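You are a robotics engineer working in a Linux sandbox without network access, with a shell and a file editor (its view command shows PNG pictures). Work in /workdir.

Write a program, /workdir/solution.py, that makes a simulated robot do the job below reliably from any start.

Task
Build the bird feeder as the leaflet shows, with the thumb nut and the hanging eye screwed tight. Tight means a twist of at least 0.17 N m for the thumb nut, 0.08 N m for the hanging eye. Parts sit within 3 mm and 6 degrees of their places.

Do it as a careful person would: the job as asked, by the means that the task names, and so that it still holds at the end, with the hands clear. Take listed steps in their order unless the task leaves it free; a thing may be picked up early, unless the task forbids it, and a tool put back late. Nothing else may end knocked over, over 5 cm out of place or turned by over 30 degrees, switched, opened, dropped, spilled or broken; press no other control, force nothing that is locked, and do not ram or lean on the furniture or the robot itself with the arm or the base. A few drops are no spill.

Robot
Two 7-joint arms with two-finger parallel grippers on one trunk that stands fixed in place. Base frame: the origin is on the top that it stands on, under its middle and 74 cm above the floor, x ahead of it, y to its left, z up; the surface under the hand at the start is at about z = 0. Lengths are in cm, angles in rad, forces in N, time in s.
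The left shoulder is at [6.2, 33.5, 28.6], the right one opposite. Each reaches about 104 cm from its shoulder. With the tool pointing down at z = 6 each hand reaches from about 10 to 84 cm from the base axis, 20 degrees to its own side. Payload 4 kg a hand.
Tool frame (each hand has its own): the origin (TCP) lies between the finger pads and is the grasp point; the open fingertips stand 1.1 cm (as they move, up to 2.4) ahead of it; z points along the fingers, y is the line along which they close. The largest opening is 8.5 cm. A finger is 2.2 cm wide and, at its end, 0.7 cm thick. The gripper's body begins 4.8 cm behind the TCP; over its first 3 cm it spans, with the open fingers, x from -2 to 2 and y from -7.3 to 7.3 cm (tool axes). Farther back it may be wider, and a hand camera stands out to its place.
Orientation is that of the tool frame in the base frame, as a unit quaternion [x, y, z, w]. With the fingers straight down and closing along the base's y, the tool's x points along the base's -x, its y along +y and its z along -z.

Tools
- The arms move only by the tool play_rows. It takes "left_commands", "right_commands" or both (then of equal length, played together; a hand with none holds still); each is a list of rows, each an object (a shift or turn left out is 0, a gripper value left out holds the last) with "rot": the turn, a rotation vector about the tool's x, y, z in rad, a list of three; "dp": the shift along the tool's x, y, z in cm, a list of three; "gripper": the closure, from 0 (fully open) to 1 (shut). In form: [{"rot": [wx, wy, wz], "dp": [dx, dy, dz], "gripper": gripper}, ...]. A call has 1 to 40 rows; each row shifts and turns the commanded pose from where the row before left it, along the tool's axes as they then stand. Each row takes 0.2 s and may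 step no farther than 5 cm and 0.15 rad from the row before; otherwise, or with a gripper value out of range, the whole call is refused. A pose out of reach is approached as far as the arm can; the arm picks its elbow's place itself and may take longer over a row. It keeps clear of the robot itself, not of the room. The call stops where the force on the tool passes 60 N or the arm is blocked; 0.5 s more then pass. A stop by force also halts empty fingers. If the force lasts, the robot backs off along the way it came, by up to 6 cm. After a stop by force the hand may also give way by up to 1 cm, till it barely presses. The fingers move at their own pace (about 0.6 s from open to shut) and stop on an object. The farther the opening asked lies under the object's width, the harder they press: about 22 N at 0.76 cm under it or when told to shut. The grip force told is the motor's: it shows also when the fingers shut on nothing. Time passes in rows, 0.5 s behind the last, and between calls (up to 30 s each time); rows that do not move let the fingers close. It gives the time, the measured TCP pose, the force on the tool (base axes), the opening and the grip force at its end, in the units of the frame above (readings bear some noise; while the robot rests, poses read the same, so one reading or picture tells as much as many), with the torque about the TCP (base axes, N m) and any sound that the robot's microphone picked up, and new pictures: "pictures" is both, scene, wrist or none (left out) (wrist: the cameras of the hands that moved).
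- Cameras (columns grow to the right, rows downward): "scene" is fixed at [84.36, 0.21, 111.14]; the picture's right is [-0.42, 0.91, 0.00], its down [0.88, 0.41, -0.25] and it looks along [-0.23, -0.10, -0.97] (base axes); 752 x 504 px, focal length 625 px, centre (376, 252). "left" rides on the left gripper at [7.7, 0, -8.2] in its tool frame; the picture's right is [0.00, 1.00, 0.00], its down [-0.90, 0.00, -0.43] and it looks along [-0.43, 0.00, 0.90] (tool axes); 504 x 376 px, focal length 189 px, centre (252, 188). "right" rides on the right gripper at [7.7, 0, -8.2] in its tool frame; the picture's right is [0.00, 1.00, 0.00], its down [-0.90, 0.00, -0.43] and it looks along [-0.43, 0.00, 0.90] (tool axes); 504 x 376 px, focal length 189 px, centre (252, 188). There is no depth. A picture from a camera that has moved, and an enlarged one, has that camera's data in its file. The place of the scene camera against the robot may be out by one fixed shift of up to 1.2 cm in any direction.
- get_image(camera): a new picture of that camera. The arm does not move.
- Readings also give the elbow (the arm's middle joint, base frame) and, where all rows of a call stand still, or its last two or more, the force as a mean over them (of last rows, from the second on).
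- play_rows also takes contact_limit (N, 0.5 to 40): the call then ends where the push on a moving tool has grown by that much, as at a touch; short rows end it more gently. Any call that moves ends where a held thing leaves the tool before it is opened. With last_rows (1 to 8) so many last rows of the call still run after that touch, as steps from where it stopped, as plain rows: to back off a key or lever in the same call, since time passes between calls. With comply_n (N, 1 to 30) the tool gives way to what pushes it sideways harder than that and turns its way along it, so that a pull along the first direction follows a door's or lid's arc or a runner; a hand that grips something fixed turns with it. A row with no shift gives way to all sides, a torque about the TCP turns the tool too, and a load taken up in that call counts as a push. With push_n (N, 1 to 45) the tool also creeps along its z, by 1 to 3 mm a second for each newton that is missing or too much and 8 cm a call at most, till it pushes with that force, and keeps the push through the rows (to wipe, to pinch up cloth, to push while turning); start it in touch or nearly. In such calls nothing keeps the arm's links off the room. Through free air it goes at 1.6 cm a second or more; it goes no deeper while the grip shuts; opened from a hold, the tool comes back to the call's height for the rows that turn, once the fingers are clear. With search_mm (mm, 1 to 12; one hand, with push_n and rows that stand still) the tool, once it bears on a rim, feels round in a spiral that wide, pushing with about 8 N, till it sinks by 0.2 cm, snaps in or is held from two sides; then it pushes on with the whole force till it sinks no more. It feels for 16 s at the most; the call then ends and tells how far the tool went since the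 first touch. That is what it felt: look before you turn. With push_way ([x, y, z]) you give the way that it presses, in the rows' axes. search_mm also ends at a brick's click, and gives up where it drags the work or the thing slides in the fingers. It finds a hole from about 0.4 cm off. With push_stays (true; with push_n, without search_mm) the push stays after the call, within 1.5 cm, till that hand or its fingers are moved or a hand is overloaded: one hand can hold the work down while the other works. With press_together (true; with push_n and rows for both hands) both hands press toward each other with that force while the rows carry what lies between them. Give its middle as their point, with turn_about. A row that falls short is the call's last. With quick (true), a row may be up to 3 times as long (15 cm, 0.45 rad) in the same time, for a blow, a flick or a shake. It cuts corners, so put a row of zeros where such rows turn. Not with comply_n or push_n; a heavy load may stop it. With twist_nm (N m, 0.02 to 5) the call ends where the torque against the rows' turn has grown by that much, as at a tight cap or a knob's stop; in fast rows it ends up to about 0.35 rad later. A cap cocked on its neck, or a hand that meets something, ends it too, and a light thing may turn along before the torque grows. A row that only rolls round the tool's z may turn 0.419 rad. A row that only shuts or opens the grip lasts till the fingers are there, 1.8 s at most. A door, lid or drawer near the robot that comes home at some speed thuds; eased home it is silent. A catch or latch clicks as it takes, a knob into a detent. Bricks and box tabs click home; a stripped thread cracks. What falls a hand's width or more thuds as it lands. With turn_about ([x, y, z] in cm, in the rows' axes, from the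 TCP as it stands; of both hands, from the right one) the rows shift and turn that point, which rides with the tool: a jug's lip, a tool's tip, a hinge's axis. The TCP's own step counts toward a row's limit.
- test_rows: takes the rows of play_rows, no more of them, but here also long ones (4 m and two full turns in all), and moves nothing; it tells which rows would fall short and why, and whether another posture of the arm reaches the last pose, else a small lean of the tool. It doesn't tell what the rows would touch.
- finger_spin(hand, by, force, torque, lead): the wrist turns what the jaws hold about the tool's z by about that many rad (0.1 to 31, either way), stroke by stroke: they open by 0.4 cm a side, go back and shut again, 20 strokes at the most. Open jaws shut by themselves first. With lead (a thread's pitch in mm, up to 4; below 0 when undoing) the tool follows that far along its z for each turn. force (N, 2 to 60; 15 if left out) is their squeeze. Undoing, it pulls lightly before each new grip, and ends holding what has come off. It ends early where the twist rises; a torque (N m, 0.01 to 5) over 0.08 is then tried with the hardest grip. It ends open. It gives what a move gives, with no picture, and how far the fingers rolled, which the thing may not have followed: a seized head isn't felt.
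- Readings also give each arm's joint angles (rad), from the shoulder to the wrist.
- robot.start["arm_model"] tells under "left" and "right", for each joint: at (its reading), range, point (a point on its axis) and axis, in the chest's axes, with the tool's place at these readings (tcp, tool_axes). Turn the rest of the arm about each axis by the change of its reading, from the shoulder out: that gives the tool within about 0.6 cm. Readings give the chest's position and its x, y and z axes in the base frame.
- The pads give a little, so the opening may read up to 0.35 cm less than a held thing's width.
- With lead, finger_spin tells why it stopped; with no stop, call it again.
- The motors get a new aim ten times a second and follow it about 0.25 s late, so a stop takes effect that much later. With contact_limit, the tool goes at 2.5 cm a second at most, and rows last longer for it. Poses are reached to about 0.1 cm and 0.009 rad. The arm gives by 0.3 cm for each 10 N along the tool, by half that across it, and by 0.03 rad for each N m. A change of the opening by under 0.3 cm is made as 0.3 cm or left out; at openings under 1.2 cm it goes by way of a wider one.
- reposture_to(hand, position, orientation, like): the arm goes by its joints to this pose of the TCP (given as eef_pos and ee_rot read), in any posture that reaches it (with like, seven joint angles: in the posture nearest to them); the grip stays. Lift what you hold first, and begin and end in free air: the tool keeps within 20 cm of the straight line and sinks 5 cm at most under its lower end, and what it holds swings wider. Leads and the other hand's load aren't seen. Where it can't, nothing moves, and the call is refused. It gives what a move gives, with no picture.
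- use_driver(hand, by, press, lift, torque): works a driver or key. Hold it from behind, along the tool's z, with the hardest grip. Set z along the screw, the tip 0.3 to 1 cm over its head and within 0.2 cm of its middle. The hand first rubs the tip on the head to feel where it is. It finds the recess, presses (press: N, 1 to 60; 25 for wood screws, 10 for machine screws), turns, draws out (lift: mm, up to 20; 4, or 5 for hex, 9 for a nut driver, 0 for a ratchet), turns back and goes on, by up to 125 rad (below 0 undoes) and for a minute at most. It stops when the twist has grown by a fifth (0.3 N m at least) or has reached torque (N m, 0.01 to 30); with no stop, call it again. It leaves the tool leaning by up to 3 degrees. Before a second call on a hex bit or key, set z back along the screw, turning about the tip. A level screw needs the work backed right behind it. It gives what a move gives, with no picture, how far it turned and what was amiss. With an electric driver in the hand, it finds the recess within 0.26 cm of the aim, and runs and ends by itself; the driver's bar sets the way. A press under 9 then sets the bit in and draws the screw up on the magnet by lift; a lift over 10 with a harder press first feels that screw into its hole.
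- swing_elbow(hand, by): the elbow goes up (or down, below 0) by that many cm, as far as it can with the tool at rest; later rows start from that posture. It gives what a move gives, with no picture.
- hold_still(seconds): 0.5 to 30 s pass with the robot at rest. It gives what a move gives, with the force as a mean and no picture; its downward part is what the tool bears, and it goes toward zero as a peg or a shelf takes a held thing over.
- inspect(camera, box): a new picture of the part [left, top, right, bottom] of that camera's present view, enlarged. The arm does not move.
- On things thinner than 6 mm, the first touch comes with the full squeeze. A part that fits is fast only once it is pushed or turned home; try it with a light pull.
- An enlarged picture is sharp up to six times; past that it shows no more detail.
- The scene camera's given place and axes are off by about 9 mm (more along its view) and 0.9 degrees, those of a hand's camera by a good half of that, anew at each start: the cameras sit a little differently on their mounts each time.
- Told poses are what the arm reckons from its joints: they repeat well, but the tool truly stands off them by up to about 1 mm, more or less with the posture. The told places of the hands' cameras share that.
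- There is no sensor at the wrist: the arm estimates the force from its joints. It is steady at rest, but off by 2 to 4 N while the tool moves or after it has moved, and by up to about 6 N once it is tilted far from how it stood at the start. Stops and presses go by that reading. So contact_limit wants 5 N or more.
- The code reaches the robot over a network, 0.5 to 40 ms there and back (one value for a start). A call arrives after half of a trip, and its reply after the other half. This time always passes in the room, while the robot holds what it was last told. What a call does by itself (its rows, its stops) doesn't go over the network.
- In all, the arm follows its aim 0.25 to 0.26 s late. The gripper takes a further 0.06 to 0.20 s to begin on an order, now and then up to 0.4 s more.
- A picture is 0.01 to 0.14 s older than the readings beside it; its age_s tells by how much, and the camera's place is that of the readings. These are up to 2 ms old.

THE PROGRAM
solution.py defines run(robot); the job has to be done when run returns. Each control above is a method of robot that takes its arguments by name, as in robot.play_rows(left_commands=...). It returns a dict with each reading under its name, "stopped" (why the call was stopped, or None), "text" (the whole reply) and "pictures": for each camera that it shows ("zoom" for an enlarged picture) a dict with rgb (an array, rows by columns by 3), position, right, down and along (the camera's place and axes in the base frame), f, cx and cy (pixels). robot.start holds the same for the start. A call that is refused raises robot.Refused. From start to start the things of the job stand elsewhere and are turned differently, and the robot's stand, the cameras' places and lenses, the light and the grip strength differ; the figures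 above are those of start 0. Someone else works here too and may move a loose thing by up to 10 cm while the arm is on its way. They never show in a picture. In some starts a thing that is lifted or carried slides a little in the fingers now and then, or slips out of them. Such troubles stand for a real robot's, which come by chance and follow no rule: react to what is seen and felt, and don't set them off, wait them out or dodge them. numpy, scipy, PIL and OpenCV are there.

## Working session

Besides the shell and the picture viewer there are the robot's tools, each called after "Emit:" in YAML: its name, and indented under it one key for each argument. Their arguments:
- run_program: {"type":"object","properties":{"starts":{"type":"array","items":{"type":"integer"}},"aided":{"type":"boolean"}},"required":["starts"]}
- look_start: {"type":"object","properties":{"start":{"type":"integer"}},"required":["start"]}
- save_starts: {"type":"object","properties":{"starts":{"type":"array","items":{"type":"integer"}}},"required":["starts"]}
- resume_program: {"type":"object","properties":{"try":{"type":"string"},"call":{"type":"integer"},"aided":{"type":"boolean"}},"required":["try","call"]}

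Start 0 reads:
time: 0.0
left_eef_pos: [45.68, 4.83, 25.38]
left_ee_rot: [0.001, 1.0, -0.001, 0.0]
left_force: [0.0, 0.0, 0.0]
left_moment: [0.0, 0.0, 0.0]
left_finger_gap: 8.53
left_finger_force: 0.0
left_joint angles: [0.393, 0.49, -0.353, 1.419, 0.169, 1.26, 2.384]
left_elbow: [24.41, 25.98, 65.8]
right_eef_pos: [50.52, -40.84, 33.84]
right_ee_rot: [0.0, 1.0, 0.0, 0.0]
right_force: [0.0, 0.0, 0.0]
right_moment: [0.0, 0.0, 0.0]
right_finger_gap: 8.53
right_finger_force: 0.1
right_joint angles: [0.552, 0.531, 1.251, 1.37, -0.501, 1.588, -2.496]
right_elbow: [25.1, -22.39, 64.59]
chest position: [0.0, -0.02, 28.58]
chest axes: [[1.0, 0.0, 0.0], [0.0, 1.0, 0.0], [0.0, 0.0, 1.0]]
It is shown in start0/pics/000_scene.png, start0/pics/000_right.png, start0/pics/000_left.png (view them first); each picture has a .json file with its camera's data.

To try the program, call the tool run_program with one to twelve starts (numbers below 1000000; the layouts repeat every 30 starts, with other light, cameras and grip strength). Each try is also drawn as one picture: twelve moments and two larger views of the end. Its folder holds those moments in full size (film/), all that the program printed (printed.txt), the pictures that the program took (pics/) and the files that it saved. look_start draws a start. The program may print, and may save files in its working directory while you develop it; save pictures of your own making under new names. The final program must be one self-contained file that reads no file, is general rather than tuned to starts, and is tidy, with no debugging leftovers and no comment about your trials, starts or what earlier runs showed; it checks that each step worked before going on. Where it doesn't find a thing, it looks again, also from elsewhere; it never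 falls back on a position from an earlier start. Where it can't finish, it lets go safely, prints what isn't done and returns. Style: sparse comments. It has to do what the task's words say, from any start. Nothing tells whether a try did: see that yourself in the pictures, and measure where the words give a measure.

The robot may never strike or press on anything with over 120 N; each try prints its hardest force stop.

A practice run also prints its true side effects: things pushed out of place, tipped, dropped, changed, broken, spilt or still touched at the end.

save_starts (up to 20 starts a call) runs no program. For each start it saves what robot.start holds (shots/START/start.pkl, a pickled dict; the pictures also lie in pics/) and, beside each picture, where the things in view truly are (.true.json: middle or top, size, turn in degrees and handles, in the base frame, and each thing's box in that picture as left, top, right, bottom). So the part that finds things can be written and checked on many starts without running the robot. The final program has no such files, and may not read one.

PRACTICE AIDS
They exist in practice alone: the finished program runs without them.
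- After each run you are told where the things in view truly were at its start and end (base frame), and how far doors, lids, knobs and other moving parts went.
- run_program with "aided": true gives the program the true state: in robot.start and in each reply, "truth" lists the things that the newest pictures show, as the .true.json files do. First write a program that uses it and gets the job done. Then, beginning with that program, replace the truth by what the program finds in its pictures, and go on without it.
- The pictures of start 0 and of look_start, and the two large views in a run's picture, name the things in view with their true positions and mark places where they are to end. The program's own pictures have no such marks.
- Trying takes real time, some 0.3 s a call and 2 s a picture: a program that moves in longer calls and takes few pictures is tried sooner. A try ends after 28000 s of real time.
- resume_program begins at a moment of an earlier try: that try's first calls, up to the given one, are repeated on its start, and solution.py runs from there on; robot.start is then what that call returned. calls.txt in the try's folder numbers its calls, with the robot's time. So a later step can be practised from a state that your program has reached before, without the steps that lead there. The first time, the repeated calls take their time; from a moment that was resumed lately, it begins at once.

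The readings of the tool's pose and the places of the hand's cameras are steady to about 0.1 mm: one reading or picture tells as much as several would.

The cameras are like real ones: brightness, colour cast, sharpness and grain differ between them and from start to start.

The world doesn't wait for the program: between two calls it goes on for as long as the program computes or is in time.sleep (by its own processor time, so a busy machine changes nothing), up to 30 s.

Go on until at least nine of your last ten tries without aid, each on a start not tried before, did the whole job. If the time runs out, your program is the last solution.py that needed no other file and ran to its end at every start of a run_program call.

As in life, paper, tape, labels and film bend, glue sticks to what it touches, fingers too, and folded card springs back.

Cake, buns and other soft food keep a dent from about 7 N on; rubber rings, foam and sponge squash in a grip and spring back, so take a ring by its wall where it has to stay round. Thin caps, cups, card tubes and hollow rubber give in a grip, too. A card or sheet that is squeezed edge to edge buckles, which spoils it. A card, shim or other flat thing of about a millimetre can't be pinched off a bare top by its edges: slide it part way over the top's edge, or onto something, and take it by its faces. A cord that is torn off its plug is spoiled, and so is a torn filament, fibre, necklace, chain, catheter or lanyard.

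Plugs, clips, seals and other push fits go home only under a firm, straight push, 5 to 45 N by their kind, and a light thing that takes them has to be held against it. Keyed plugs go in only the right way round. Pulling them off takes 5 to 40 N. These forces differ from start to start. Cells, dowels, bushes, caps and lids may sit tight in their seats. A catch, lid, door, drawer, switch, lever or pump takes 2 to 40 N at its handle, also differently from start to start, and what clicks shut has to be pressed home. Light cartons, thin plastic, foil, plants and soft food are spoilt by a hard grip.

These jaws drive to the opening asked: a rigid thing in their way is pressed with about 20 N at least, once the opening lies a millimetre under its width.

```bash
cd /workdir; ls -laR . | head -50; cat start0/pics/*.json; nproc; free -g; python3 -V; pip list 2>/dev/null
```

```text
.:
total 16
drwxr-xr-x  4 agent agent 4096 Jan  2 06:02 .
drwxr-xr-x 22 root  root  4096 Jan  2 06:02 ..
drwxr-xr-x  2 agent agent 4096 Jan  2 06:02 pics
drwxr-xr-x  3 agent agent 4096 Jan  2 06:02 start0

./pics:
total 8
drwxr-xr-x 2 agent agent 4096 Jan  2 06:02 .
drwxr-xr-x 4 agent agent 4096 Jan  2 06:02 ..

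./start0:
total 12
drwxr-xr-x 3 agent agent 4096 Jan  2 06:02 .
drwxr-xr-x 4 agent agent 4096 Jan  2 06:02 ..
drwxr-xr-x 2 agent agent 4096 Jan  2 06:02 pics

./start0/pics:
total 1172
drwxr-xr-x 2 agent agent   4096 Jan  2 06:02 .
drwxr-xr-x 3 agent agent   4096 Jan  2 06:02 ..
-rw-r--r-- 1 agent agent    191 Jan  1  1970 000_left.json
-rw-r--r-- 1 agent agent 286861 Jan  1  1970 000_left.png
-rw-r--r-- 1 agent agent    191 Jan  1  1970 000_right.json
-rw-r--r-- 1 agent agent 324473 Jan  1  1970 000_right.png
-rw-r--r-- 1 agent agent    194 Jan  1  1970 000_scene.json
-rw-r--r-- 1 agent agent 557836 Jan  1  1970 000_scene.png
{"position": [38.09, 4.75, 33.7], "right": [0.0013, 1.0, -0.001], "down": [0.9023, -0.0007, 0.4312], "along": [0.4312, -0.0014, -0.9023], "f": 188.7, "cx": 252.0, "cy": 188.0, "age_s": 0.029}{"position": [42.96, -40.71, 42.04], "right": [-0.0008, 1.0, 0.0017], "down": [0.9025, -0.0, 0.4307], "along": [0.4307, 0.0019, -0.9025], "f": 188.7, "cx": 252.0, "cy": 188.0, "age_s": 0.039}{"position": [84.36, 0.21, 111.14], "right": [-0.4191, 0.908, 0.0], "down": [0.8794, 0.4059, -0.2487], "along": [-0.2258, -0.1042, -0.9686], "f": 625.3, "cx": 376.0, "cy": 252.0, "age_s": 0.056}2
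               total        used        free      shared  buff/cache   available
Mem:               3           0           3           0           0           3
Swap:              0           0           0
Python 3.13.15
```

View /workdir/start0/pics/000_scene.png

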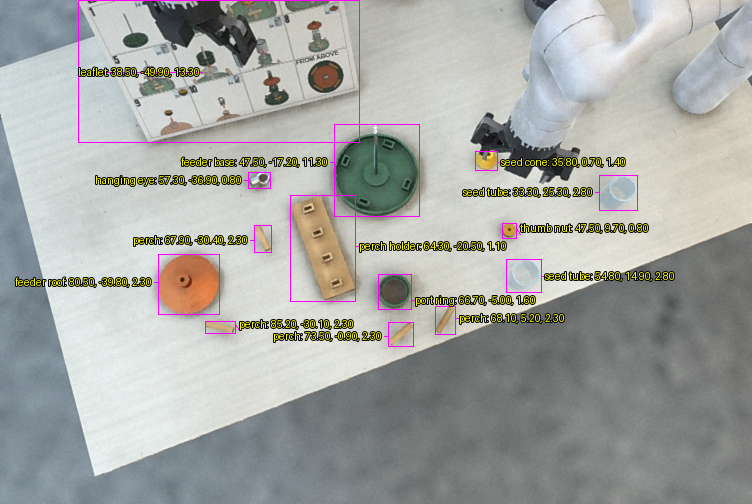

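View /workdir/start0/pics/000_right.png

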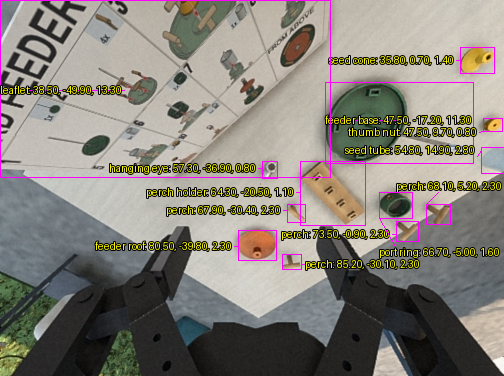

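View /workdir/start0/pics/000_left.png

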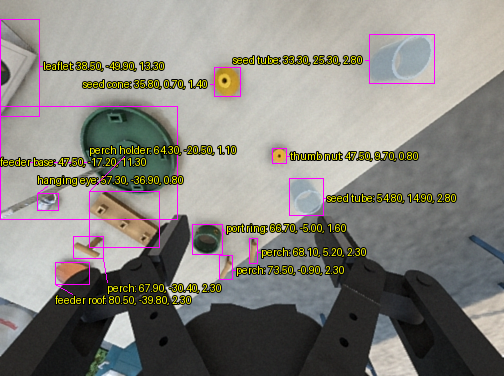

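Emit:
save_starts:
  starts: [0,1,2,3,4,5,6,7,8,9,10,11,12,13,14,15,16,17,18,19]

```text
shots/0: start.pkl, pics/000_scene.true.json, pics/000_right.true.json, pics/000_left.true.json
shots/1: start.pkl, pics/000_scene.true.json, pics/000_right.true.json, pics/000_left.true.json
shots/2: start.pkl, pics/000_scene.true.json, pics/000_right.true.json, pics/000_left.true.json
shots/3: start.pkl, pics/000_scene.true.json, pics/000_right.true.json, pics/000_left.true.json
shots/4: start.pkl, pics/000_scene.true.json, pics/000_right.true.json, pics/000_left.true.json
shots/5: start.pkl, pics/000_scene.true.json, pics/000_right.true.json, pics/000_left.true.json
shots/6: start.pkl, pics/000_scene.true.json, pics/000_right.true.json, pics/000_left.true.json
shots/7: start.pkl, pics/000_scene.true.json, pics/000_right.true.json, pics/000_left.true.json
shots/8: start.pkl, pics/000_scene.true.json, pics/000_right.true.json, pics/000_left.true.json
shots/9: start.pkl, pics/000_scene.true.json, pics/000_right.true.json, pics/000_left.true.json
shots/10: start.pkl, pics/000_scene.true.json, pics/000_right.true.json, pics/000_left.true.json
shots/11: start.pkl, pics/000_scene.true.json, pics/000_right.true.json, pics/000_left.true.json
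shots/12: start.pkl, pics/000_scene.true.json, pics/000_right.true.json, pics/000_left.true.json
shots/13: start.pkl, pics/000_scene.true.json, pics/000_right.true.json, pics/000_left.true.json
shots/14: start.pkl, pics/000_scene.true.json, pics/000_right.true.json, pics/000_left.true.json
shots/15: start.pkl, pics/000_scene.true.json, pics/000_right.true.json, pics/000_left.true.json
shots/16: start.pkl, pics/000_scene.true.json, pics/000_right.true.json, pics/000_left.true.json
shots/17: start.pkl, pics/000_scene.true.json, pics/000_right.true.json, pics/000_left.true.json
shots/18: start.pkl, pics/000_scene.true.json, pics/000_right.true.json, pics/000_left.true.json
shots/19: start.pkl, pics/000_scene.true.json, pics/000_right.true.json, pics/000_left.true.json
```

Emit:
look_start:
  start: 1

```text
time: 0.0
left_eef_pos: [42.96, 16.37, 30.19]
left_ee_rot: [0.0, 1.0, 0.0, 0.0]
left_force: [0.0, 0.0, 0.0]
left_moment: [0.0, 0.0, 0.0]
left_finger_gap: 8.51
left_finger_force: 0.0
left_joint angles: [0.066, 0.281, -0.466, 1.58, 0.129, 1.311, 2.592]
left_elbow: [17.4, 32.8, 69.1]
right_eef_pos: [46.04, -28.93, 31.14]
right_ee_rot: [0.001, 1.0, 0.0, 0.001]
right_force: [0.0, 0.0, 0.0]
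right_moment: [0.0, 0.0, 0.0]
right_finger_gap: 8.51
right_finger_force: 0.0
right_joint angles: [-0.749, 0.613, -1.452, 1.552, 0.609, 1.518, 2.428]
right_elbow: [22.59, -49.91, 63.38]
chest position: [0.02, 0.0, 28.57]
chest axes: [[1.0, 0.0, 0.0], [0.0, 1.0, 0.0], [0.0, 0.0, 1.0]]
pictures: runs/002_start1/pics/000_scene.png, runs/002_start1/pics/000_right.png, runs/002_start1/pics/000_left.png
```

```bash
cd /workdir; ls -R shots/0; cat shots/0/pics/000_scene.true.json; echo; python3 -c "
import pickle
s=pickle.load(open('shots/0/start.pkl','rb'))
for k,v in s.items():
    if k=='pictures':
        for c,p in v.items(): print(c,{a:(b if a!='rgb' else b.shape) for a,b in p.items()})
    else: print(k,repr(v))
"; python3 -c "
import cv2,scipy,numpy,PIL
print(cv2.__version__,scipy.__version__,numpy.__version__,PIL.__version__)"; python3 -c "import matplotlib"; python3 -c "import sklearn"; python3 -c "import torch"; which gcc g++
```

```text
shots/0:
pics
start.pkl

shots/0/pics:
000_left.json
000_left.png
000_left.true.json
000_right.json
000_right.png
000_right.true.json
000_scene.json
000_scene.png
000_scene.true.json
{"time_s": 0.0, "things": [{"name": "feeder base", "centre": [47.5, -17.2, 11.3], "size": [16.0, 16.0, 22.5], "yaw": -43.0, "tilt": 0, "foot_top_z": [0.0, 22.5], "box": [334, 124, 419, 216]}, {"name": "perch", "centre": [85.2, -30.1, 2.3], "size": [5.0, 1.2, 4.6], "yaw": -78.0, "tilt": 0, "foot_top_z": [0.0, 4.6], "box": [205, 321, 235, 333]}, {"name": "perch", "centre": [68.1, 5.2, 2.3], "size": [5.0, 1.2, 4.6], "yaw": -7.0, "tilt": 0, "foot_top_z": [0.0, 4.6], "box": [435, 306, 455, 334]}, {"name": "perch", "centre": [67.9, -30.4, 2.3], "size": [5.0, 1.2, 4.6], "yaw": 50.0, "tilt": 0, "foot_top_z": [0.0, 4.6], "box": [254, 225, 271, 252]}, {"name": "perch",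 "centre": [73.5, -0.9, 2.3], "size": [5.0, 1.2, 4.6], "yaw": 155.0, "tilt": 0, "foot_top_z": [0.0, 4.6], "box": [388, 322, 413, 346]}, {"name": "seed cone", "centre": [35.8, 0.7, 1.4], "size": [4.1, 4.1, 2.8], "yaw": 155.0, "tilt": 0, "foot_top_z": [0.0, 2.8], "box": [475, 151, 497, 170]}, {"name": "port ring", "centre": [66.7, -5.0, 1.6], "size": [5.9, 5.9, 3.2], "yaw": -46.0, "tilt": 0, "foot_top_z": [0.0, 3.2], "box": [378, 274, 411, 309]}, {"name": "seed tube", "centre": [33.3, 25.3, 2.8], "size": [5.0, 5.0, 5.5], "yaw": 78.0, "tilt": 0, "foot_top_z": [0.0, 5.5], "box": [599, 175, 637, 210]}, {"name": "seed tube", "centre": [54.8, 14.9, 2.8], "size": [5.0, 5.0, 5.5], "yaw": 122.0, "tilt": 0, "foot_top_z": [0.0, 5.5], "box": [506, 259, 541, 292]}, {"name": "feeder roof", "centre": [80.5, -39.8, 2.3], "size": [11.0, 11.0, 4.6], "yaw": -142.0, "tilt": 0, "foot_top_z": [0.0, 4.6], "box": [158, 254, 219, 314]}, {"name": "thumb nut", "centre": [47.5, 9.7, 0.8], "size": [2.5, 2.5, 1.5], "yaw": -28.0, "tilt": 0, "foot_top_z": [0.0, 1.5], "box": [502, 223, 516, 238]}, {"name": "hanging eye", "centre": [57.3, -36.9, 0.8], "size": [3.0, 2.0, 3.9], "yaw": -123.0, "tilt": 108, "foot_top_z": [-0.8, 2.3], "box": [248, 172, 270, 188]}, {"name": "leaflet", "centre": [38.5, -49.9, 13.3], "size": [42.0, 19.3, 26.5], "yaw": 129.0, "tilt": 0, "foot_top_z": [0.0, 26.5], "box": [78, 0, 359, 142]}, {"name": "perch holder", "centre": [64.3, -20.5, 1.1], "size": [6.0, 19.0, 2.2], "yaw": 135.0, "tilt": 0, "foot_top_z": [0.0, 2.2], "box": [290, 195, 355, 301]}]}
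stopped None
text 'time: 0.0\nleft_eef_pos: [45.68, 4.83, 25.38]\nleft_ee_rot: [0.001, 1.0, -0.001, 0.0]\nleft_force: [0.0, 0.0, 0.0]\nleft_moment: [0.0, 0.0, 0.0]\nleft_finger_gap: 8.53\nleft_finger_force: 0.0\nleft_joint angles: [0.393, 0.49, -0.353, 1.419, 0.169, 1.26, 2.384]\nleft_elbow: [24.41, 25.98, 65.8]\nright_eef_pos: [50.52, -40.84, 33.84]\nright_ee_rot: [0.0, 1.0, 0.0, 0.0]\nright_force: [0.0, 0.0, 0.0]\nright_moment: [0.0, 0.0, 0.0]\nright_finger_gap: 8.53\nright_finger_force: 0.1\nright_joint angles: [0.552, 0.531, 1.251, 1.37, -0.501, 1.588, -2.496]\nright_elbow: [25.1, -22.39, 64.59]\nchest position: [0.0, -0.02, 28.58]\nchest axes: [[1.0, 0.0, 0.0], [0.0, 1.0, 0.0], [0.0, 0.0, 1.0]]'
time 0.0
left_eef_pos [45.68, 4.83, 25.38]
left_ee_rot [0.001, 1.0, -0.001, 0.0]
left_force [0.0, 0.0, 0.0]
left_moment [0.0, 0.0, 0.0]
left_finger_gap 8.53
left_finger_force 0.0
left_joint angles [0.393, 0.49, -0.353, 1.419, 0.169, 1.26, 2.384]
left_elbow [24.41, 25.98, 65.8]
right_eef_pos [50.52, -40.84, 33.84]
right_ee_rot [0.0, 1.0, 0.0, 0.0]
right_force [0.0, 0.0, 0.0]
right_moment [0.0, 0.0, 0.0]
right_finger_gap 8.53
right_finger_force 0.1
right_joint angles [0.552, 0.531, 1.251, 1.37, -0.501, 1.588, -2.496]
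right_elbow [25.1, -22.39, 64.59]
chest position [0.0, -0.02, 28.58]
chest axes [[1.0, 0.0, 0.0], [0.0, 1.0, 0.0], [0.0, 0.0, 1.0]]
scene {'position': array([ 84.36,   0.21, 111.14]), 'right': array([-0.4191,  0.908 ,  0.    ]), 'down': array([ 0.8794,  0.4059, -0.2487]), 'along': array([-0.2258, -0.1042, -0.9686]), 'f': 625.3, 'cx': 376.0, 'cy': 252.0, 'age_s': 0.056, 'rgb': (504, 752, 3)}
right {'position': array([ 42.96, -40.71,  42.04]), 'right': array([-8.0e-04,  1.0e+00,  1.7e-03]), 'down': array([ 0.9025, -0.    ,  0.4307]), 'along': array([ 0.4307,  0.0019, -0.9025]), 'f': 188.7, 'cx': 252.0, 'cy': 188.0, 'age_s': 0.039, 'rgb': (376, 504, 3)}
left {'position': array([38.09,  4.75, 33.7 ]), 'right': array([ 0.0013,  1.    , -0.001 ]), 'down': array([ 9.023e-01, -7.000e-04,  4.312e-01]), 'along': array([ 0.4312, -0.0014, -0.9023]), 'f': 188.7, 'cx': 252.0, 'cy': 188.0, 'age_s': 0.029, 'rgb': (376, 504, 3)}
arm_model {'left': {'at': [0.39287, 0.49114, -0.35186, 1.41895, 0.17017, 1.25995, 2.38447], 'range': [[-3.05433, 3.05433], [-2.19911, 2.19911], [-3.05433, 3.05433], [0.03491, 2.53073], [-3.05433, 3.05433], [-2.04204, 2.04204], [-3.05433, 3.05433]], 'point': [[6.0, 33.0, -12.83], [6.21, 33.5, 0.0], [15.62, 30.29, 18.55], [24.38, 26.01, 37.21], [38.38, 11.87, 30.97], [45.69, 4.92, 27.75], [45.68, 4.87, 11.0]], 'axis': [[0.0, 0.0, -1.0], [0.3829, 0.9238, 0.0], [0.4358, -0.1806, 0.8818], [0.6401, 0.7509, -0.1626], [0.6914, -0.6553, -0.3043], [0.6876, 0.7261, -0.0013], [0.0003, -0.0021, -1.0]], 'slides': [False, False, False, False, False, False, False], 'tcp': [45.69, 4.84, -3.2], 'tool_axes': [[-1.0, 0.0011, -0.0003], [0.0011, 1.0, -0.0021], [0.0003, -0.0021, -1.0]]}, 'right': {'at': [0.55083, 0.52988, 1.25192, 1.37061, -0.50108, 1.5879, -2.49547], 'range': [[-3.05433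, 3.05433], [-2.19911, 2.19911], [-3.05433, 3.05433], [0.03491, 2.53073], [-3.05433, 3.05433], [-2.04204, 2.04204], [-3.05433, 3.05433]], 'point': [[6.0, -33.0, -12.83], [6.28, -33.46, 0.0], [15.67, -28.44, 18.16], [25.07, -22.43, 36.0], [42.06, -34.52, 36.04], [50.53, -40.88, 36.21], [50.54, -40.85, 19.47]], 'axis': [[0.0, 0.0, 1.0], [-0.5234, 0.8521, 0.0], [-0.4306, -0.2645, -0.8629], [0.5341, 0.696, -0.4799], [-0.7986, 0.6016, -0.0163], [0.6017, 0.7988, 0.0004], [0.0004, -0.0008, 1.0]], 'slides': [False, False, False, False, False, False, False], 'tcp': [50.53, -40.84, 5.26], 'tool_axes': [[-1.0, -0.0006, 0.0004], [-0.0006, 1.0, 0.0008], [-0.0004, 0.0008, -1.0]]}}
4.12.0 1.16.1 2.3.5 12.3.0Traceback (most recent call last):
  File "<string>", line 1, in <module>
    import matplotlib
ModuleNotFoundError: No module named 'matplotlib'
Traceback (most recent call last):
  File "<string>", line 1, in <module>
    import sklearn
ModuleNotFoundError: No module named 'sklearn'
Traceback (most recent call last):
  File "<string>", line 1, in <module>
    import torch
ModuleNotFoundError: No module named 'torch'
which: no gcc in (/usr/local/sbin:/usr/local/bin:/usr/sbin:/usr/bin:/sbin:/bin)
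which: no g++ in (/usr/local/sbin:/usr/local/bin:/usr/sbin:/usr/bin:/sbin:/bin)
```

View /workdir/runs/002_start1/pics/000_scene.png

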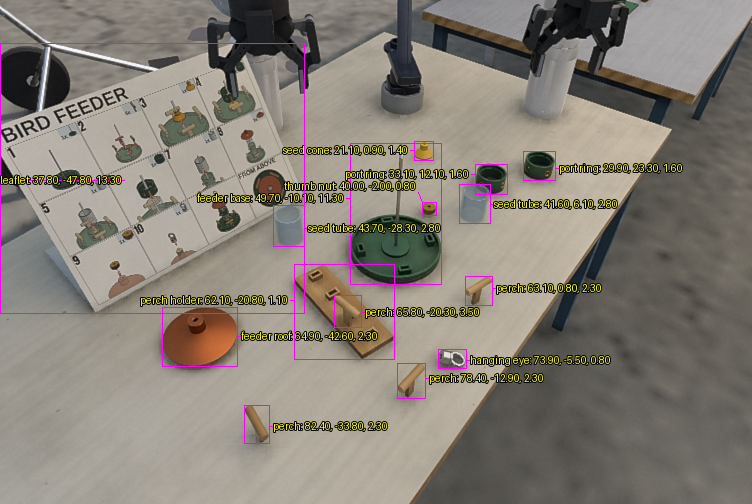

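Emit:
save_starts:
  starts: [20,21,22,23,24,25,26,27,28,29,30,31,32,33,34,35,36,37,38,39]

```text
shots/20: start.pkl, pics/000_scene.true.json, pics/000_right.true.json, pics/000_left.true.json
shots/21: start.pkl, pics/000_scene.true.json, pics/000_right.true.json, pics/000_left.true.json
shots/22: start.pkl, pics/000_scene.true.json, pics/000_right.true.json, pics/000_left.true.json
shots/23: start.pkl, pics/000_scene.true.json, pics/000_right.true.json, pics/000_left.true.json
shots/24: start.pkl, pics/000_scene.true.json, pics/000_right.true.json, pics/000_left.true.json
shots/25: start.pkl, pics/000_scene.true.json, pics/000_right.true.json, pics/000_left.true.json
shots/26: start.pkl, pics/000_scene.true.json, pics/000_right.true.json, pics/000_left.true.json
shots/27: start.pkl, pics/000_scene.true.json, pics/000_right.true.json, pics/000_left.true.json
shots/28: start.pkl, pics/000_scene.true.json, pics/000_right.true.json, pics/000_left.true.json
shots/29: start.pkl, pics/000_scene.true.json, pics/000_right.true.json, pics/000_left.true.json
shots/30: start.pkl, pics/000_scene.true.json, pics/000_right.true.json, pics/000_left.true.json
shots/31: start.pkl, pics/000_scene.true.json, pics/000_right.true.json, pics/000_left.true.json
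shots/32: start.pkl, pics/000_scene.true.json, pics/000_right.true.json, pics/000_left.true.json
shots/33: start.pkl, pics/000_scene.true.json, pics/000_right.true.json, pics/000_left.true.json
shots/34: start.pkl, pics/000_scene.true.json, pics/000_right.true.json, pics/000_left.true.json
shots/35: start.pkl, pics/000_scene.true.json, pics/000_right.true.json, pics/000_left.true.json
shots/36: start.pkl, pics/000_scene.true.json, pics/000_right.true.json, pics/000_left.true.json
shots/37: start.pkl, pics/000_scene.true.json, pics/000_right.true.json, pics/000_left.true.json
shots/38: start.pkl, pics/000_scene.true.json, pics/000_right.true.json, pics/000_left.true.json
shots/39: start.pkl, pics/000_scene.true.json, pics/000_right.true.json, pics/000_left.true.json
```

```bash
cd /workdir; mkdir -p tmp; cat > tmp/sum.py <<'E'
import json,pickle,glob,numpy as np,collections,cv2
for s in range(40):
    try: st=pickle.load(open(f'shots/{s}/start.pkl','rb'))
    except: continue
    th={}
    for c in ['scene','left','right']:
        for t in json.load(open(f'shots/{s}/pics/000_{c}.true.json'))['things']:
            th[(t['name'],tuple(t['centre']))]=t
    cnt=collections.Counter(k[0] for k in th)
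    p=st['pictures']['scene']
    print(s,dict(cnt),p['position'],p['f'],p['rgb'].shape)
    for k,t in th.items(): print('    ',t['name'],t['centre'],t['size'],t['yaw'],t['tilt'],t['foot_top_z'])
E
python3 tmp/sum.py > tmp/sum.txt; grep -v '^  ' tmp/sum.txt; head -80 tmp/sum.txt
```

```text
0 {'feeder base': 1, 'perch': 4, 'seed cone': 1, 'port ring': 1, 'seed tube': 2, 'feeder roof': 1, 'thumb nut': 1, 'hanging eye': 1, 'leaflet': 1, 'perch holder': 1} [ 84.36   0.21 111.14] 625.3 (504, 752, 3)
1 {'feeder base': 1, 'perch': 4, 'seed cone': 1, 'port ring': 2, 'seed tube': 2, 'feeder roof': 1, 'thumb nut': 1, 'hanging eye': 1, 'leaflet': 1, 'perch holder': 1} [120.79 -25.73  71.78] 580.4 (504, 752, 3)
2 {'feeder base': 1, 'perch': 4, 'seed cone': 1, 'port ring': 2, 'seed tube': 2, 'feeder roof': 1, 'thumb nut': 1, 'hanging eye': 1, 'leaflet': 1, 'perch holder': 1} [ 81.31  -8.35 107.39] 594.2 (504, 752, 3)
3 {'feeder base': 1, 'perch': 4, 'seed cone': 1, 'port ring': 2, 'seed tube': 2, 'feeder roof': 1, 'thumb nut': 1, 'hanging eye': 1, 'leaflet': 1, 'perch holder': 1} [ 99.14  10.11 138.49] 692.4 (504, 752, 3)
4 {'feeder base': 1, 'perch': 4, 'seed cone': 1, 'port ring': 2, 'seed tube': 2, 'feeder roof': 1, 'thumb nut': 1, 'hanging eye': 1} [111.79 -48.84  98.79] 591.8 (504, 752, 3)
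5 {'feeder base': 1, 'perch': 4, 'seed cone': 1, 'port ring': 2, 'seed tube': 2, 'feeder roof': 1, 'thumb nut': 1, 'hanging eye': 1, 'perch holder': 1, 'leaflet': 1} [ 78.66  -8.56 109.66] 544.4 (504, 752, 3)
6 {'feeder base': 1, 'perch': 4, 'seed cone': 1, 'port ring': 2, 'seed tube': 2, 'feeder roof': 1, 'thumb nut': 1, 'hanging eye': 1, 'leaflet': 1, 'perch holder': 1} [ 92.96  12.1  132.49] 692.4 (504, 752, 3)
7 {'feeder base': 1, 'perch': 4, 'seed cone': 1, 'port ring': 2, 'seed tube': 2, 'feeder roof': 1, 'thumb nut': 1, 'hanging eye': 1, 'perch holder': 1, 'leaflet': 1} [ 85.68  -9.77 105.05] 580.7 (504, 752, 3)
8 {'feeder base': 1, 'perch': 4, 'seed cone': 1, 'port ring': 2, 'seed tube': 2, 'feeder roof': 1, 'thumb nut': 1, 'hanging eye': 1, 'leaflet': 1, 'perch holder': 1} [ 56.35 -39.66 106.36] 585.9 (504, 752, 3)
9 {'feeder base': 1, 'perch': 4, 'seed cone': 1, 'port ring': 2, 'seed tube': 2, 'feeder roof': 1, 'hanging eye': 1, 'perch holder': 1, 'leaflet': 1} [ 89.49  33.32 133.17] 692.4 (504, 752, 3)
10 {'feeder base': 1, 'perch': 4, 'seed cone': 1, 'port ring': 2, 'seed tube': 2, 'feeder roof': 1, 'thumb nut': 1, 'hanging eye': 1, 'leaflet': 1, 'perch holder': 1} [83.46 20.23 98.49] 558.1 (504, 752, 3)
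11 {'feeder base': 1, 'perch': 4, 'seed cone': 1, 'port ring': 2, 'seed tube': 2, 'feeder roof': 1, 'thumb nut': 1, 'hanging eye': 1, 'perch holder': 1, 'leaflet': 1} [ 82.    -5.42 110.27] 559.3 (504, 752, 3)
12 {'feeder base': 1, 'perch': 4, 'seed cone': 1, 'port ring': 2, 'seed tube': 2, 'feeder roof': 1, 'thumb nut': 1, 'hanging eye': 1, 'perch holder': 1, 'leaflet': 1} [ 82.67  -1.89 114.92] 605.7 (504, 752, 3)
13 {'feeder base': 1, 'perch': 4, 'seed cone': 1, 'port ring': 2, 'seed tube': 2, 'feeder roof': 1, 'thumb nut': 1, 'hanging eye': 1, 'leaflet': 1, 'perch holder': 1} [ 63.77  20.21 140.38] 649.3 (504, 752, 3)
14 {'feeder base': 1, 'perch': 4, 'seed cone': 1, 'port ring': 2, 'seed tube': 2, 'feeder roof': 1, 'thumb nut': 1, 'hanging eye': 1, 'leaflet': 1, 'perch holder': 1} [74.69  4.57 99.34] 566.1 (504, 752, 3)
15 {'feeder base': 1, 'perch': 4, 'seed cone': 1, 'port ring': 2, 'seed tube': 2, 'feeder roof': 1, 'thumb nut': 1, 'hanging eye': 1, 'perch holder': 1, 'leaflet': 1} [124.06 -34.77  70.72] 548.7 (504, 752, 3)
16 {'feeder base': 1, 'perch': 4, 'seed cone': 1, 'port ring': 2, 'seed tube': 2, 'feeder roof': 1, 'thumb nut': 1, 'hanging eye': 1, 'leaflet': 1, 'perch holder': 1} [ 59.5   37.78 102.75] 586.2 (504, 752, 3)
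17 {'feeder base': 1, 'perch': 4, 'seed cone': 1, 'port ring': 2, 'seed tube': 2, 'feeder roof': 1, 'thumb nut': 1, 'hanging eye': 1, 'perch holder': 1, 'leaflet': 1} [ 80.16  13.07 104.58] 525.4 (504, 752, 3)
18 {'feeder base': 1, 'perch': 4, 'seed cone': 1, 'port ring': 2, 'seed tube': 2, 'feeder roof': 1, 'thumb nut': 1, 'hanging eye': 1, 'leaflet': 1, 'perch holder': 1} [ 96.44  -0.49 139.52] 692.4 (504, 752, 3)
19 {'feeder base': 1, 'perch': 4, 'seed cone': 1, 'port ring': 2, 'seed tube': 2, 'feeder roof': 1, 'thumb nut': 1, 'hanging eye': 1, 'perch holder': 1, 'leaflet': 1} [ 81.46   5.38 110.87] 622.9 (504, 752, 3)
20 {'feeder base': 1, 'perch': 4, 'seed cone': 1, 'port ring': 2, 'seed tube': 2, 'feeder roof': 1, 'thumb nut': 1, 'hanging eye': 1, 'leaflet': 1, 'perch holder': 1} [174.39 -40.99 118.9 ] 692.4 (504, 752, 3)
21 {'feeder base': 1, 'perch': 4, 'seed cone': 1, 'port ring': 2, 'seed tube': 2, 'feeder roof': 1, 'thumb nut': 1, 'hanging eye': 1, 'perch holder': 1, 'leaflet': 1} [ 40.19 -72.57 140.25] 692.4 (504, 752, 3)
22 {'feeder base': 1, 'perch': 4, 'seed cone': 1, 'port ring': 2, 'seed tube': 2, 'feeder roof': 1, 'thumb nut': 1, 'hanging eye': 1, 'perch holder': 1, 'leaflet': 1} [ 41.47 -37.99 107.43] 538.5 (504, 752, 3)
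23 {'feeder base': 1, 'perch': 4, 'seed cone': 1, 'port ring': 2, 'seed tube': 2, 'feeder roof': 1, 'thumb nut': 1, 'hanging eye': 1, 'perch holder': 1, 'leaflet': 1} [ 92.1    2.46 141.32] 692.4 (504, 752, 3)
24 {'feeder base': 1, 'perch': 4, 'seed cone': 1, 'port ring': 2, 'seed tube': 2, 'feeder roof': 1, 'thumb nut': 1, 'hanging eye': 1, 'perch holder': 1, 'leaflet': 1} [ 93.85 -93.63  81.22] 574.6 (504, 752, 3)
25 {'feeder base': 1, 'perch': 4, 'seed cone': 1, 'port ring': 2, 'seed tube': 2, 'feeder roof': 1, 'thumb nut': 1, 'hanging eye': 1, 'leaflet': 1, 'perch holder': 1} [ 73.43  28.45 102.37] 477.6 (504, 752, 3)
26 {'feeder base': 1, 'perch': 4, 'seed cone': 1, 'port ring': 2, 'seed tube': 2, 'feeder roof': 1, 'thumb nut': 1, 'hanging eye': 1, 'leaflet': 1, 'perch holder': 1} [ 74.15  13.16 108.65] 563.6 (504, 752, 3)
27 {'feeder base': 1, 'perch': 4, 'seed cone': 1, 'port ring': 2, 'seed tube': 2, 'feeder roof': 1, 'thumb nut': 1, 'hanging eye': 1, 'perch holder': 1, 'leaflet': 1} [ 86.57   2.42 101.57] 614.0 (504, 752, 3)
28 {'feeder base': 1, 'perch': 4, 'seed cone': 1, 'port ring': 2, 'seed tube': 2, 'feeder roof': 1, 'thumb nut': 1, 'hanging eye': 1, 'perch holder': 1, 'leaflet': 1} [ 76.31  13.29 103.49] 562.6 (504, 752, 3)
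29 {'feeder base': 1, 'perch': 4, 'seed cone': 1, 'port ring': 2, 'seed tube': 2, 'feeder roof': 1, 'thumb nut': 1, 'hanging eye': 1, 'perch holder': 1, 'leaflet': 1} [ 47.47 132.53  93.18] 692.4 (504, 752, 3)
30 {'feeder base': 1, 'perch': 4, 'seed cone': 1, 'port ring': 2, 'seed tube': 2, 'feeder roof': 1, 'thumb nut': 1, 'hanging eye': 1, 'leaflet': 1, 'perch holder': 1} [ 75.39  26.34 108.05] 500.8 (504, 752, 3)
31 {'feeder base': 1, 'perch': 4, 'seed cone': 1, 'port ring': 2, 'seed tube': 2, 'feeder roof': 1, 'thumb nut': 1, 'hanging eye': 1, 'perch holder': 1, 'leaflet': 1} [ 69.87  -1.65 105.69] 578.6 (504, 752, 3)
32 {'feeder base': 1, 'perch': 4, 'seed cone': 1, 'port ring': 2, 'seed tube': 2, 'feeder roof': 1, 'thumb nut': 1, 'hanging eye': 1, 'leaflet': 1, 'perch holder': 1} [ 81.4   -5.94 107.34] 642.9 (504, 752, 3)
33 {'feeder base': 1, 'perch': 4, 'seed cone': 1, 'port ring': 2, 'seed tube': 2, 'feeder roof': 1, 'thumb nut': 1, 'hanging eye': 1, 'leaflet': 1, 'perch holder': 1} [134.12 -21.93  75.42] 574.1 (504, 752, 3)
34 {'feeder base': 1, 'perch': 4, 'seed cone': 1, 'port ring': 2, 'seed tube': 2, 'feeder roof': 1, 'thumb nut': 1, 'hanging eye': 1, 'perch holder': 1, 'leaflet': 1} [128.28 -58.45  77.16] 590.8 (504, 752, 3)
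35 {'feeder base': 1, 'perch': 4, 'seed cone': 1, 'port ring': 2, 'seed tube': 2, 'feeder roof': 1, 'thumb nut': 1, 'hanging eye': 1, 'leaflet': 1, 'perch holder': 1} [122.26 -29.49  81.4 ] 540.3 (504, 752, 3)
36 {'feeder base': 1, 'perch': 4, 'seed cone': 1, 'port ring': 2, 'seed tube': 2, 'feeder roof': 1, 'thumb nut': 1, 'hanging eye': 1, 'perch holder': 1, 'leaflet': 1} [ 69.82  -5.66 103.96] 555.0 (504, 752, 3)
37 {'feeder base': 1, 'perch': 4, 'seed cone': 1, 'port ring': 2, 'seed tube': 2, 'feeder roof': 1, 'thumb nut': 1, 'hanging eye': 1, 'perch holder': 1, 'leaflet': 1} [ 66.41  12.8  108.7 ] 579.8 (504, 752, 3)
38 {'feeder base': 1, 'perch': 4, 'seed cone': 1, 'port ring': 2, 'seed tube': 2, 'feeder roof': 1, 'thumb nut': 1, 'hanging eye': 1, 'leaflet': 1, 'perch holder': 1} [116.96 -72.53 115.46] 692.4 (504, 752, 3)
39 {'feeder base': 1, 'perch': 4, 'seed cone': 1, 'port ring': 2, 'seed tube': 2, 'feeder roof': 1, 'thumb nut': 1, 'hanging eye': 1, 'perch holder': 1, 'leaflet': 1} [ 78.29  13.75 102.5 ] 684.7 (504, 752, 3)
0 {'feeder base': 1, 'perch': 4, 'seed cone': 1, 'port ring': 1, 'seed tube': 2, 'feeder roof': 1, 'thumb nut': 1, 'hanging eye': 1, 'leaflet': 1, 'perch holder': 1} [ 84.36   0.21 111.14] 625.3 (504, 752, 3)
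     feeder base [47.5, -17.2, 11.3] [16.0, 16.0, 22.5] -43.0 0 [0.0, 22.5]
     perch [85.2, -30.1, 2.3] [5.0, 1.2, 4.6] -78.0 0 [0.0, 4.6]
     perch [68.1, 5.2, 2.3] [5.0, 1.2, 4.6] -7.0 0 [0.0, 4.6]
     perch [67.9, -30.4, 2.3] [5.0, 1.2, 4.6] 50.0 0 [0.0, 4.6]
     perch [73.5, -0.9, 2.3] [5.0, 1.2, 4.6] 155.0 0 [0.0, 4.6]
     seed cone [35.8, 0.7, 1.4] [4.1, 4.1, 2.8] 155.0 0 [0.0, 2.8]
     port ring [66.7, -5.0, 1.6] [5.9, 5.9, 3.2] -46.0 0 [0.0, 3.2]
     seed tube [33.3, 25.3, 2.8] [5.0, 5.0, 5.5] 78.0 0 [0.0, 5.5]
     seed tube [54.8, 14.9, 2.8] [5.0, 5.0, 5.5] 122.0 0 [0.0, 5.5]
     feeder roof [80.5, -39.8, 2.3] [11.0, 11.0, 4.6] -142.0 0 [0.0, 4.6]
     thumb nut [47.5, 9.7, 0.8] [2.5, 2.5, 1.5] -28.0 0 [0.0, 1.5]
     hanging eye [57.3, -36.9, 0.8] [3.0, 2.0, 3.9] -123.0 108 [-0.8, 2.3]
     leaflet [38.5, -49.9, 13.3] [42.0, 19.3, 26.5] 129.0 0 [0.0, 26.5]
     perch holder [64.3, -20.5, 1.1] [6.0, 19.0, 2.2] 135.0 0 [0.0, 2.2]
1 {'feeder base': 1, 'perch': 4, 'seed cone': 1, 'port ring': 2, 'seed tube': 2, 'feeder roof': 1, 'thumb nut': 1, 'hanging eye': 1, 'leaflet': 1, 'perch holder': 1} [120.79 -25.73  71.78] 580.4 (504, 752, 3)
     feeder base [49.7, -10.1, 11.3] [16.0, 16.0, 22.5] 140.0 0 [0.0, 22.5]
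     perch [63.1, 0.8, 2.3] [5.0, 1.2, 4.6] -61.0 0 [0.0, 4.6]
     perch [82.4, -33.8, 2.3] [5.0, 1.2, 4.6] -155.0 0 [0.0, 4.6]
     perch [65.8, -20.3, 3.5] [5.0, 1.2, 4.6] -144.0 0 [1.2, 5.8]
     perch [78.4, -12.9, 2.3] [5.0, 1.2, 4.6] 132.0 0 [0.0, 4.6]
     seed cone [21.1, 0.9, 1.4] [4.1, 4.1, 2.8] 28.0 0 [0.0, 2.8]
     port ring [33.1, 12.1, 1.6] [5.9, 5.9, 3.2] -143.0 0 [0.0, 3.2]
     seed tube [43.7, -28.3, 2.8] [5.0, 5.0, 5.5] 136.0 0 [0.0, 5.5]
     port ring [29.9, 23.3, 1.6] [5.9, 5.9, 3.2] -75.0 0 [0.0, 3.2]
     seed tube [41.6, 6.1, 2.8] [5.0, 5.0, 5.5] 128.0 0 [0.0, 5.5]
     feeder roof [64.9, -42.6, 2.3] [11.0, 11.0, 4.6] -79.0 0 [0.0, 4.6]
     thumb nut [40.0, -2.0, 0.8] [2.5, 2.5, 1.5] 122.0 0 [0.0, 1.5]
     hanging eye [73.9, -5.5, 0.8] [3.0, 2.0, 3.9] 173.0 108 [-0.8, 2.3]
     leaflet [37.8, -47.8, 13.3] [42.0, 19.3, 26.5] 126.0 0 [0.0, 26.5]
     perch holder [62.1, -20.8, 1.1] [6.0, 19.0, 2.2] 119.0 0 [0.0, 2.2]
2 {'feeder base': 1, 'perch': 4, 'seed cone': 1, 'port ring': 2, 'seed tube': 2, 'feeder roof': 1, 'thumb nut': 1, 'hanging eye': 1, 'leaflet': 1, 'perch holder': 1} [ 81.31  -8.35 107.39] 594.2 (504, 752, 3)
     feeder base [52.8, 0.0, 11.3] [16.0, 16.0, 22.5] -67.0 0 [0.0, 22.5]
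     perch [41.6, -16.1, 2.3] [5.0, 1.2, 4.6] 158.0 0 [0.0, 4.6]
     perch [52.5, -23.4, 2.3] [5.0, 1.2, 4.6] 119.0 0 [0.0, 4.6]
     perch [45.5, -22.7, 2.3] [5.0, 1.2, 4.6] -43.0 0 [0.0, 4.6]
     perch [80.4, -31.7, 2.3] [5.0, 1.2, 4.6] 26.0 0 [0.0, 4.6]
     seed cone [27.1, -1.0, 1.4] [4.1, 4.1, 2.8] 58.0 0 [0.0, 2.8]
     port ring [45.3, 13.9, 1.6] [5.9, 5.9, 3.2] -49.0 0 [0.0, 3.2]
     seed tube [37.7, 21.0, 2.8] [5.0, 5.0, 5.5] -168.0 0 [0.0, 5.5]
     port ring [23.2, 20.2, 1.6] [5.9, 5.9, 3.2] 113.0 0 [0.0, 3.2]
     seed tube [28.3, 8.3, 2.8] [5.0, 5.0, 5.5] 144.0 0 [0.0, 5.5]
     feeder roof [90.0, -24.9, 2.3] [11.0, 11.0, 4.6] -143.0 0 [0.0, 4.6]
     thumb nut [48.0, 20.3, 0.8] [2.5, 2.5, 1.5] 46.0 0 [0.0, 1.5]
     hanging eye [71.2, -4.2, 0.8] [3.0, 2.0, 3.9] 45.0 108 [-0.8, 2.3]
     leaflet [39.4, -47.3, 13.3] [42.0, 19.3, 26.5] 116.0 0 [0.0, 26.5]
     perch holder [64.3, -20.5, 1.1] [6.0, 19.0, 2.2] 135.0 0 [0.0, 2.2]
3 {'feeder base': 1, 'perch': 4, 'seed cone': 1, 'port ring': 2, 'seed tube': 2, 'feeder roof': 1, 'thumb nut': 1, 'hanging eye': 1, 'leaflet': 1, 'perch holder': 1} [ 99.14  10.11 138.49] 692.4 (504, 752, 3)
     feeder base [47.3, -4.4, 11.3] [16.0, 16.0, 22.5] -56.0 0 [0.0, 22.5]
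     perch [67.9, -10.3, 2.3] [5.0, 1.2, 4.6] -130.0 0 [0.0, 4.6]
     perch [73.2, -40.8, 2.3] [5.0, 1.2, 4.6] -137.0 0 [0.0, 4.6]
     perch [66.6, -29.7, 2.3] [5.0, 1.2, 4.6] 136.0 0 [0.0, 4.6]
     perch [56.3, -25.9, 2.3] [5.0, 1.2, 4.6] -73.0 0 [0.0, 4.6]
     seed cone [59.3, 8.1, 1.4] [4.1, 4.1, 2.8] 108.0 0 [0.0, 2.8]
     port ring [44.9, 22.6, 1.6] [5.9, 5.9, 3.2] 94.0 0 [0.0, 3.2]
     seed tube [22.1, -11.4, 2.8] [5.0, 5.0, 5.5] -65.0 0 [0.0, 5.5]
     port ring [41.3, -23.6, 1.6] [5.9, 5.9, 3.2] 92.0 0 [0.0, 3.2]
     seed tube [23.2, -0.3, 2.8] [5.0, 5.0, 5.5] -78.0 0 [0.0, 5.5]
     feeder roof [84.4, -28.3, 2.3] [11.0, 11.0, 4.6] 34.0 0 [0.0, 4.6]
     thumb nut [44.4, 11.1, 0.8] [2.5, 2.5, 1.5] -175.0 0 [0.0, 1.5]
     hanging eye [57.4, -13.6, 0.8] [3.0, 2.0, 3.9] 165.0 108 [-0.8, 2.3]
     leaflet [57.2, -50.0, 13.3] [42.0, 19.3, 26.5] 134.0 0 [0.0, 26.5]
     perch holder [65.2, -20.2, 1.1] [6.0, 19.0, 2.2] 136.0 0 [0.0, 2.2]
4 {'feeder base': 1, 'perch': 4, 'seed cone': 1, 'port ring': 2, 'seed tube': 2, 'feeder roof': 1, 'thumb nut': 1, 'hanging eye': 1} [111.79 -48.84  98.79] 591.8 (504, 752, 3)
     feeder base [47.0, 20.4, 11.3] [16.0, 16.0, 22.5] 0.0 0 [0.0, 22.5]
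     perch [60.5, 8.8, 2.3] [5.0, 1.2, 4.6] 15.0 0 [0.0, 4.6]
     perch [70.8, -5.2, 2.3] [5.0, 1.2, 4.6] -152.0 0 [0.0, 4.6]
     perch [69.2, 0.4, 2.3] [5.0, 1.2, 4.6] -132.0 0 [0.0, 4.6]
     perch [69.9, 10.9, 2.3] [5.0, 1.2, 4.6] -33.0 0 [0.0, 4.6]
     seed cone [49.6, 33.9, 1.4] [4.1, 4.1, 2.8] 41.0 0 [0.0, 2.8]
     port ring [64.3, 30.2, 1.6] [5.9, 5.9, 3.2] 156.0 0 [0.0, 3.2]
     seed tube [25.8, 46.0, 2.8] [5.0, 5.0, 5.5] 110.0 0 [0.0, 5.5]
     port ring [64.9, 43.8, 1.6] [5.9, 5.9, 3.2] -40.0 0 [0.0, 3.2]
     seed tube [26.3, 32.6, 2.8] [5.0, 5.0, 5.5] 143.0 0 [0.0, 5.5]
     feeder roof [55.1, -17.9, 2.3] [11.0, 11.0, 4.6] 13.0 0 [0.0, 4.6]
     thumb nut [65.0, 21.7, 0.8] [2.5, 2.5, 1.5] 154.0 0 [0.0, 1.5]
     hanging eye [69.5, -13.5, 0.8] [3.0, 2.0, 3.9] 90.0 108 [-0.8, 2.3]
5 {'feeder base': 1, 'perch': 4, 'seed cone': 1, 'port ring': 2, 'seed tube': 2, 'feeder roof': 1, 'thumb nut': 1, 'hanging eye': 1, 'perch holder': 1, 'leaflet': 1} [ 78.66  -8.56 109.66] 544.4 (504, 752, 3)
     feeder base [47.1, -8.9, 11.3] [16.0, 16.0, 22.5] -162.0 0 [0.0, 22.5]
     perch [63.6, -2.6, 2.3] [5.0, 1.2, 4.6] -101.0 0 [0.0, 4.6]
```

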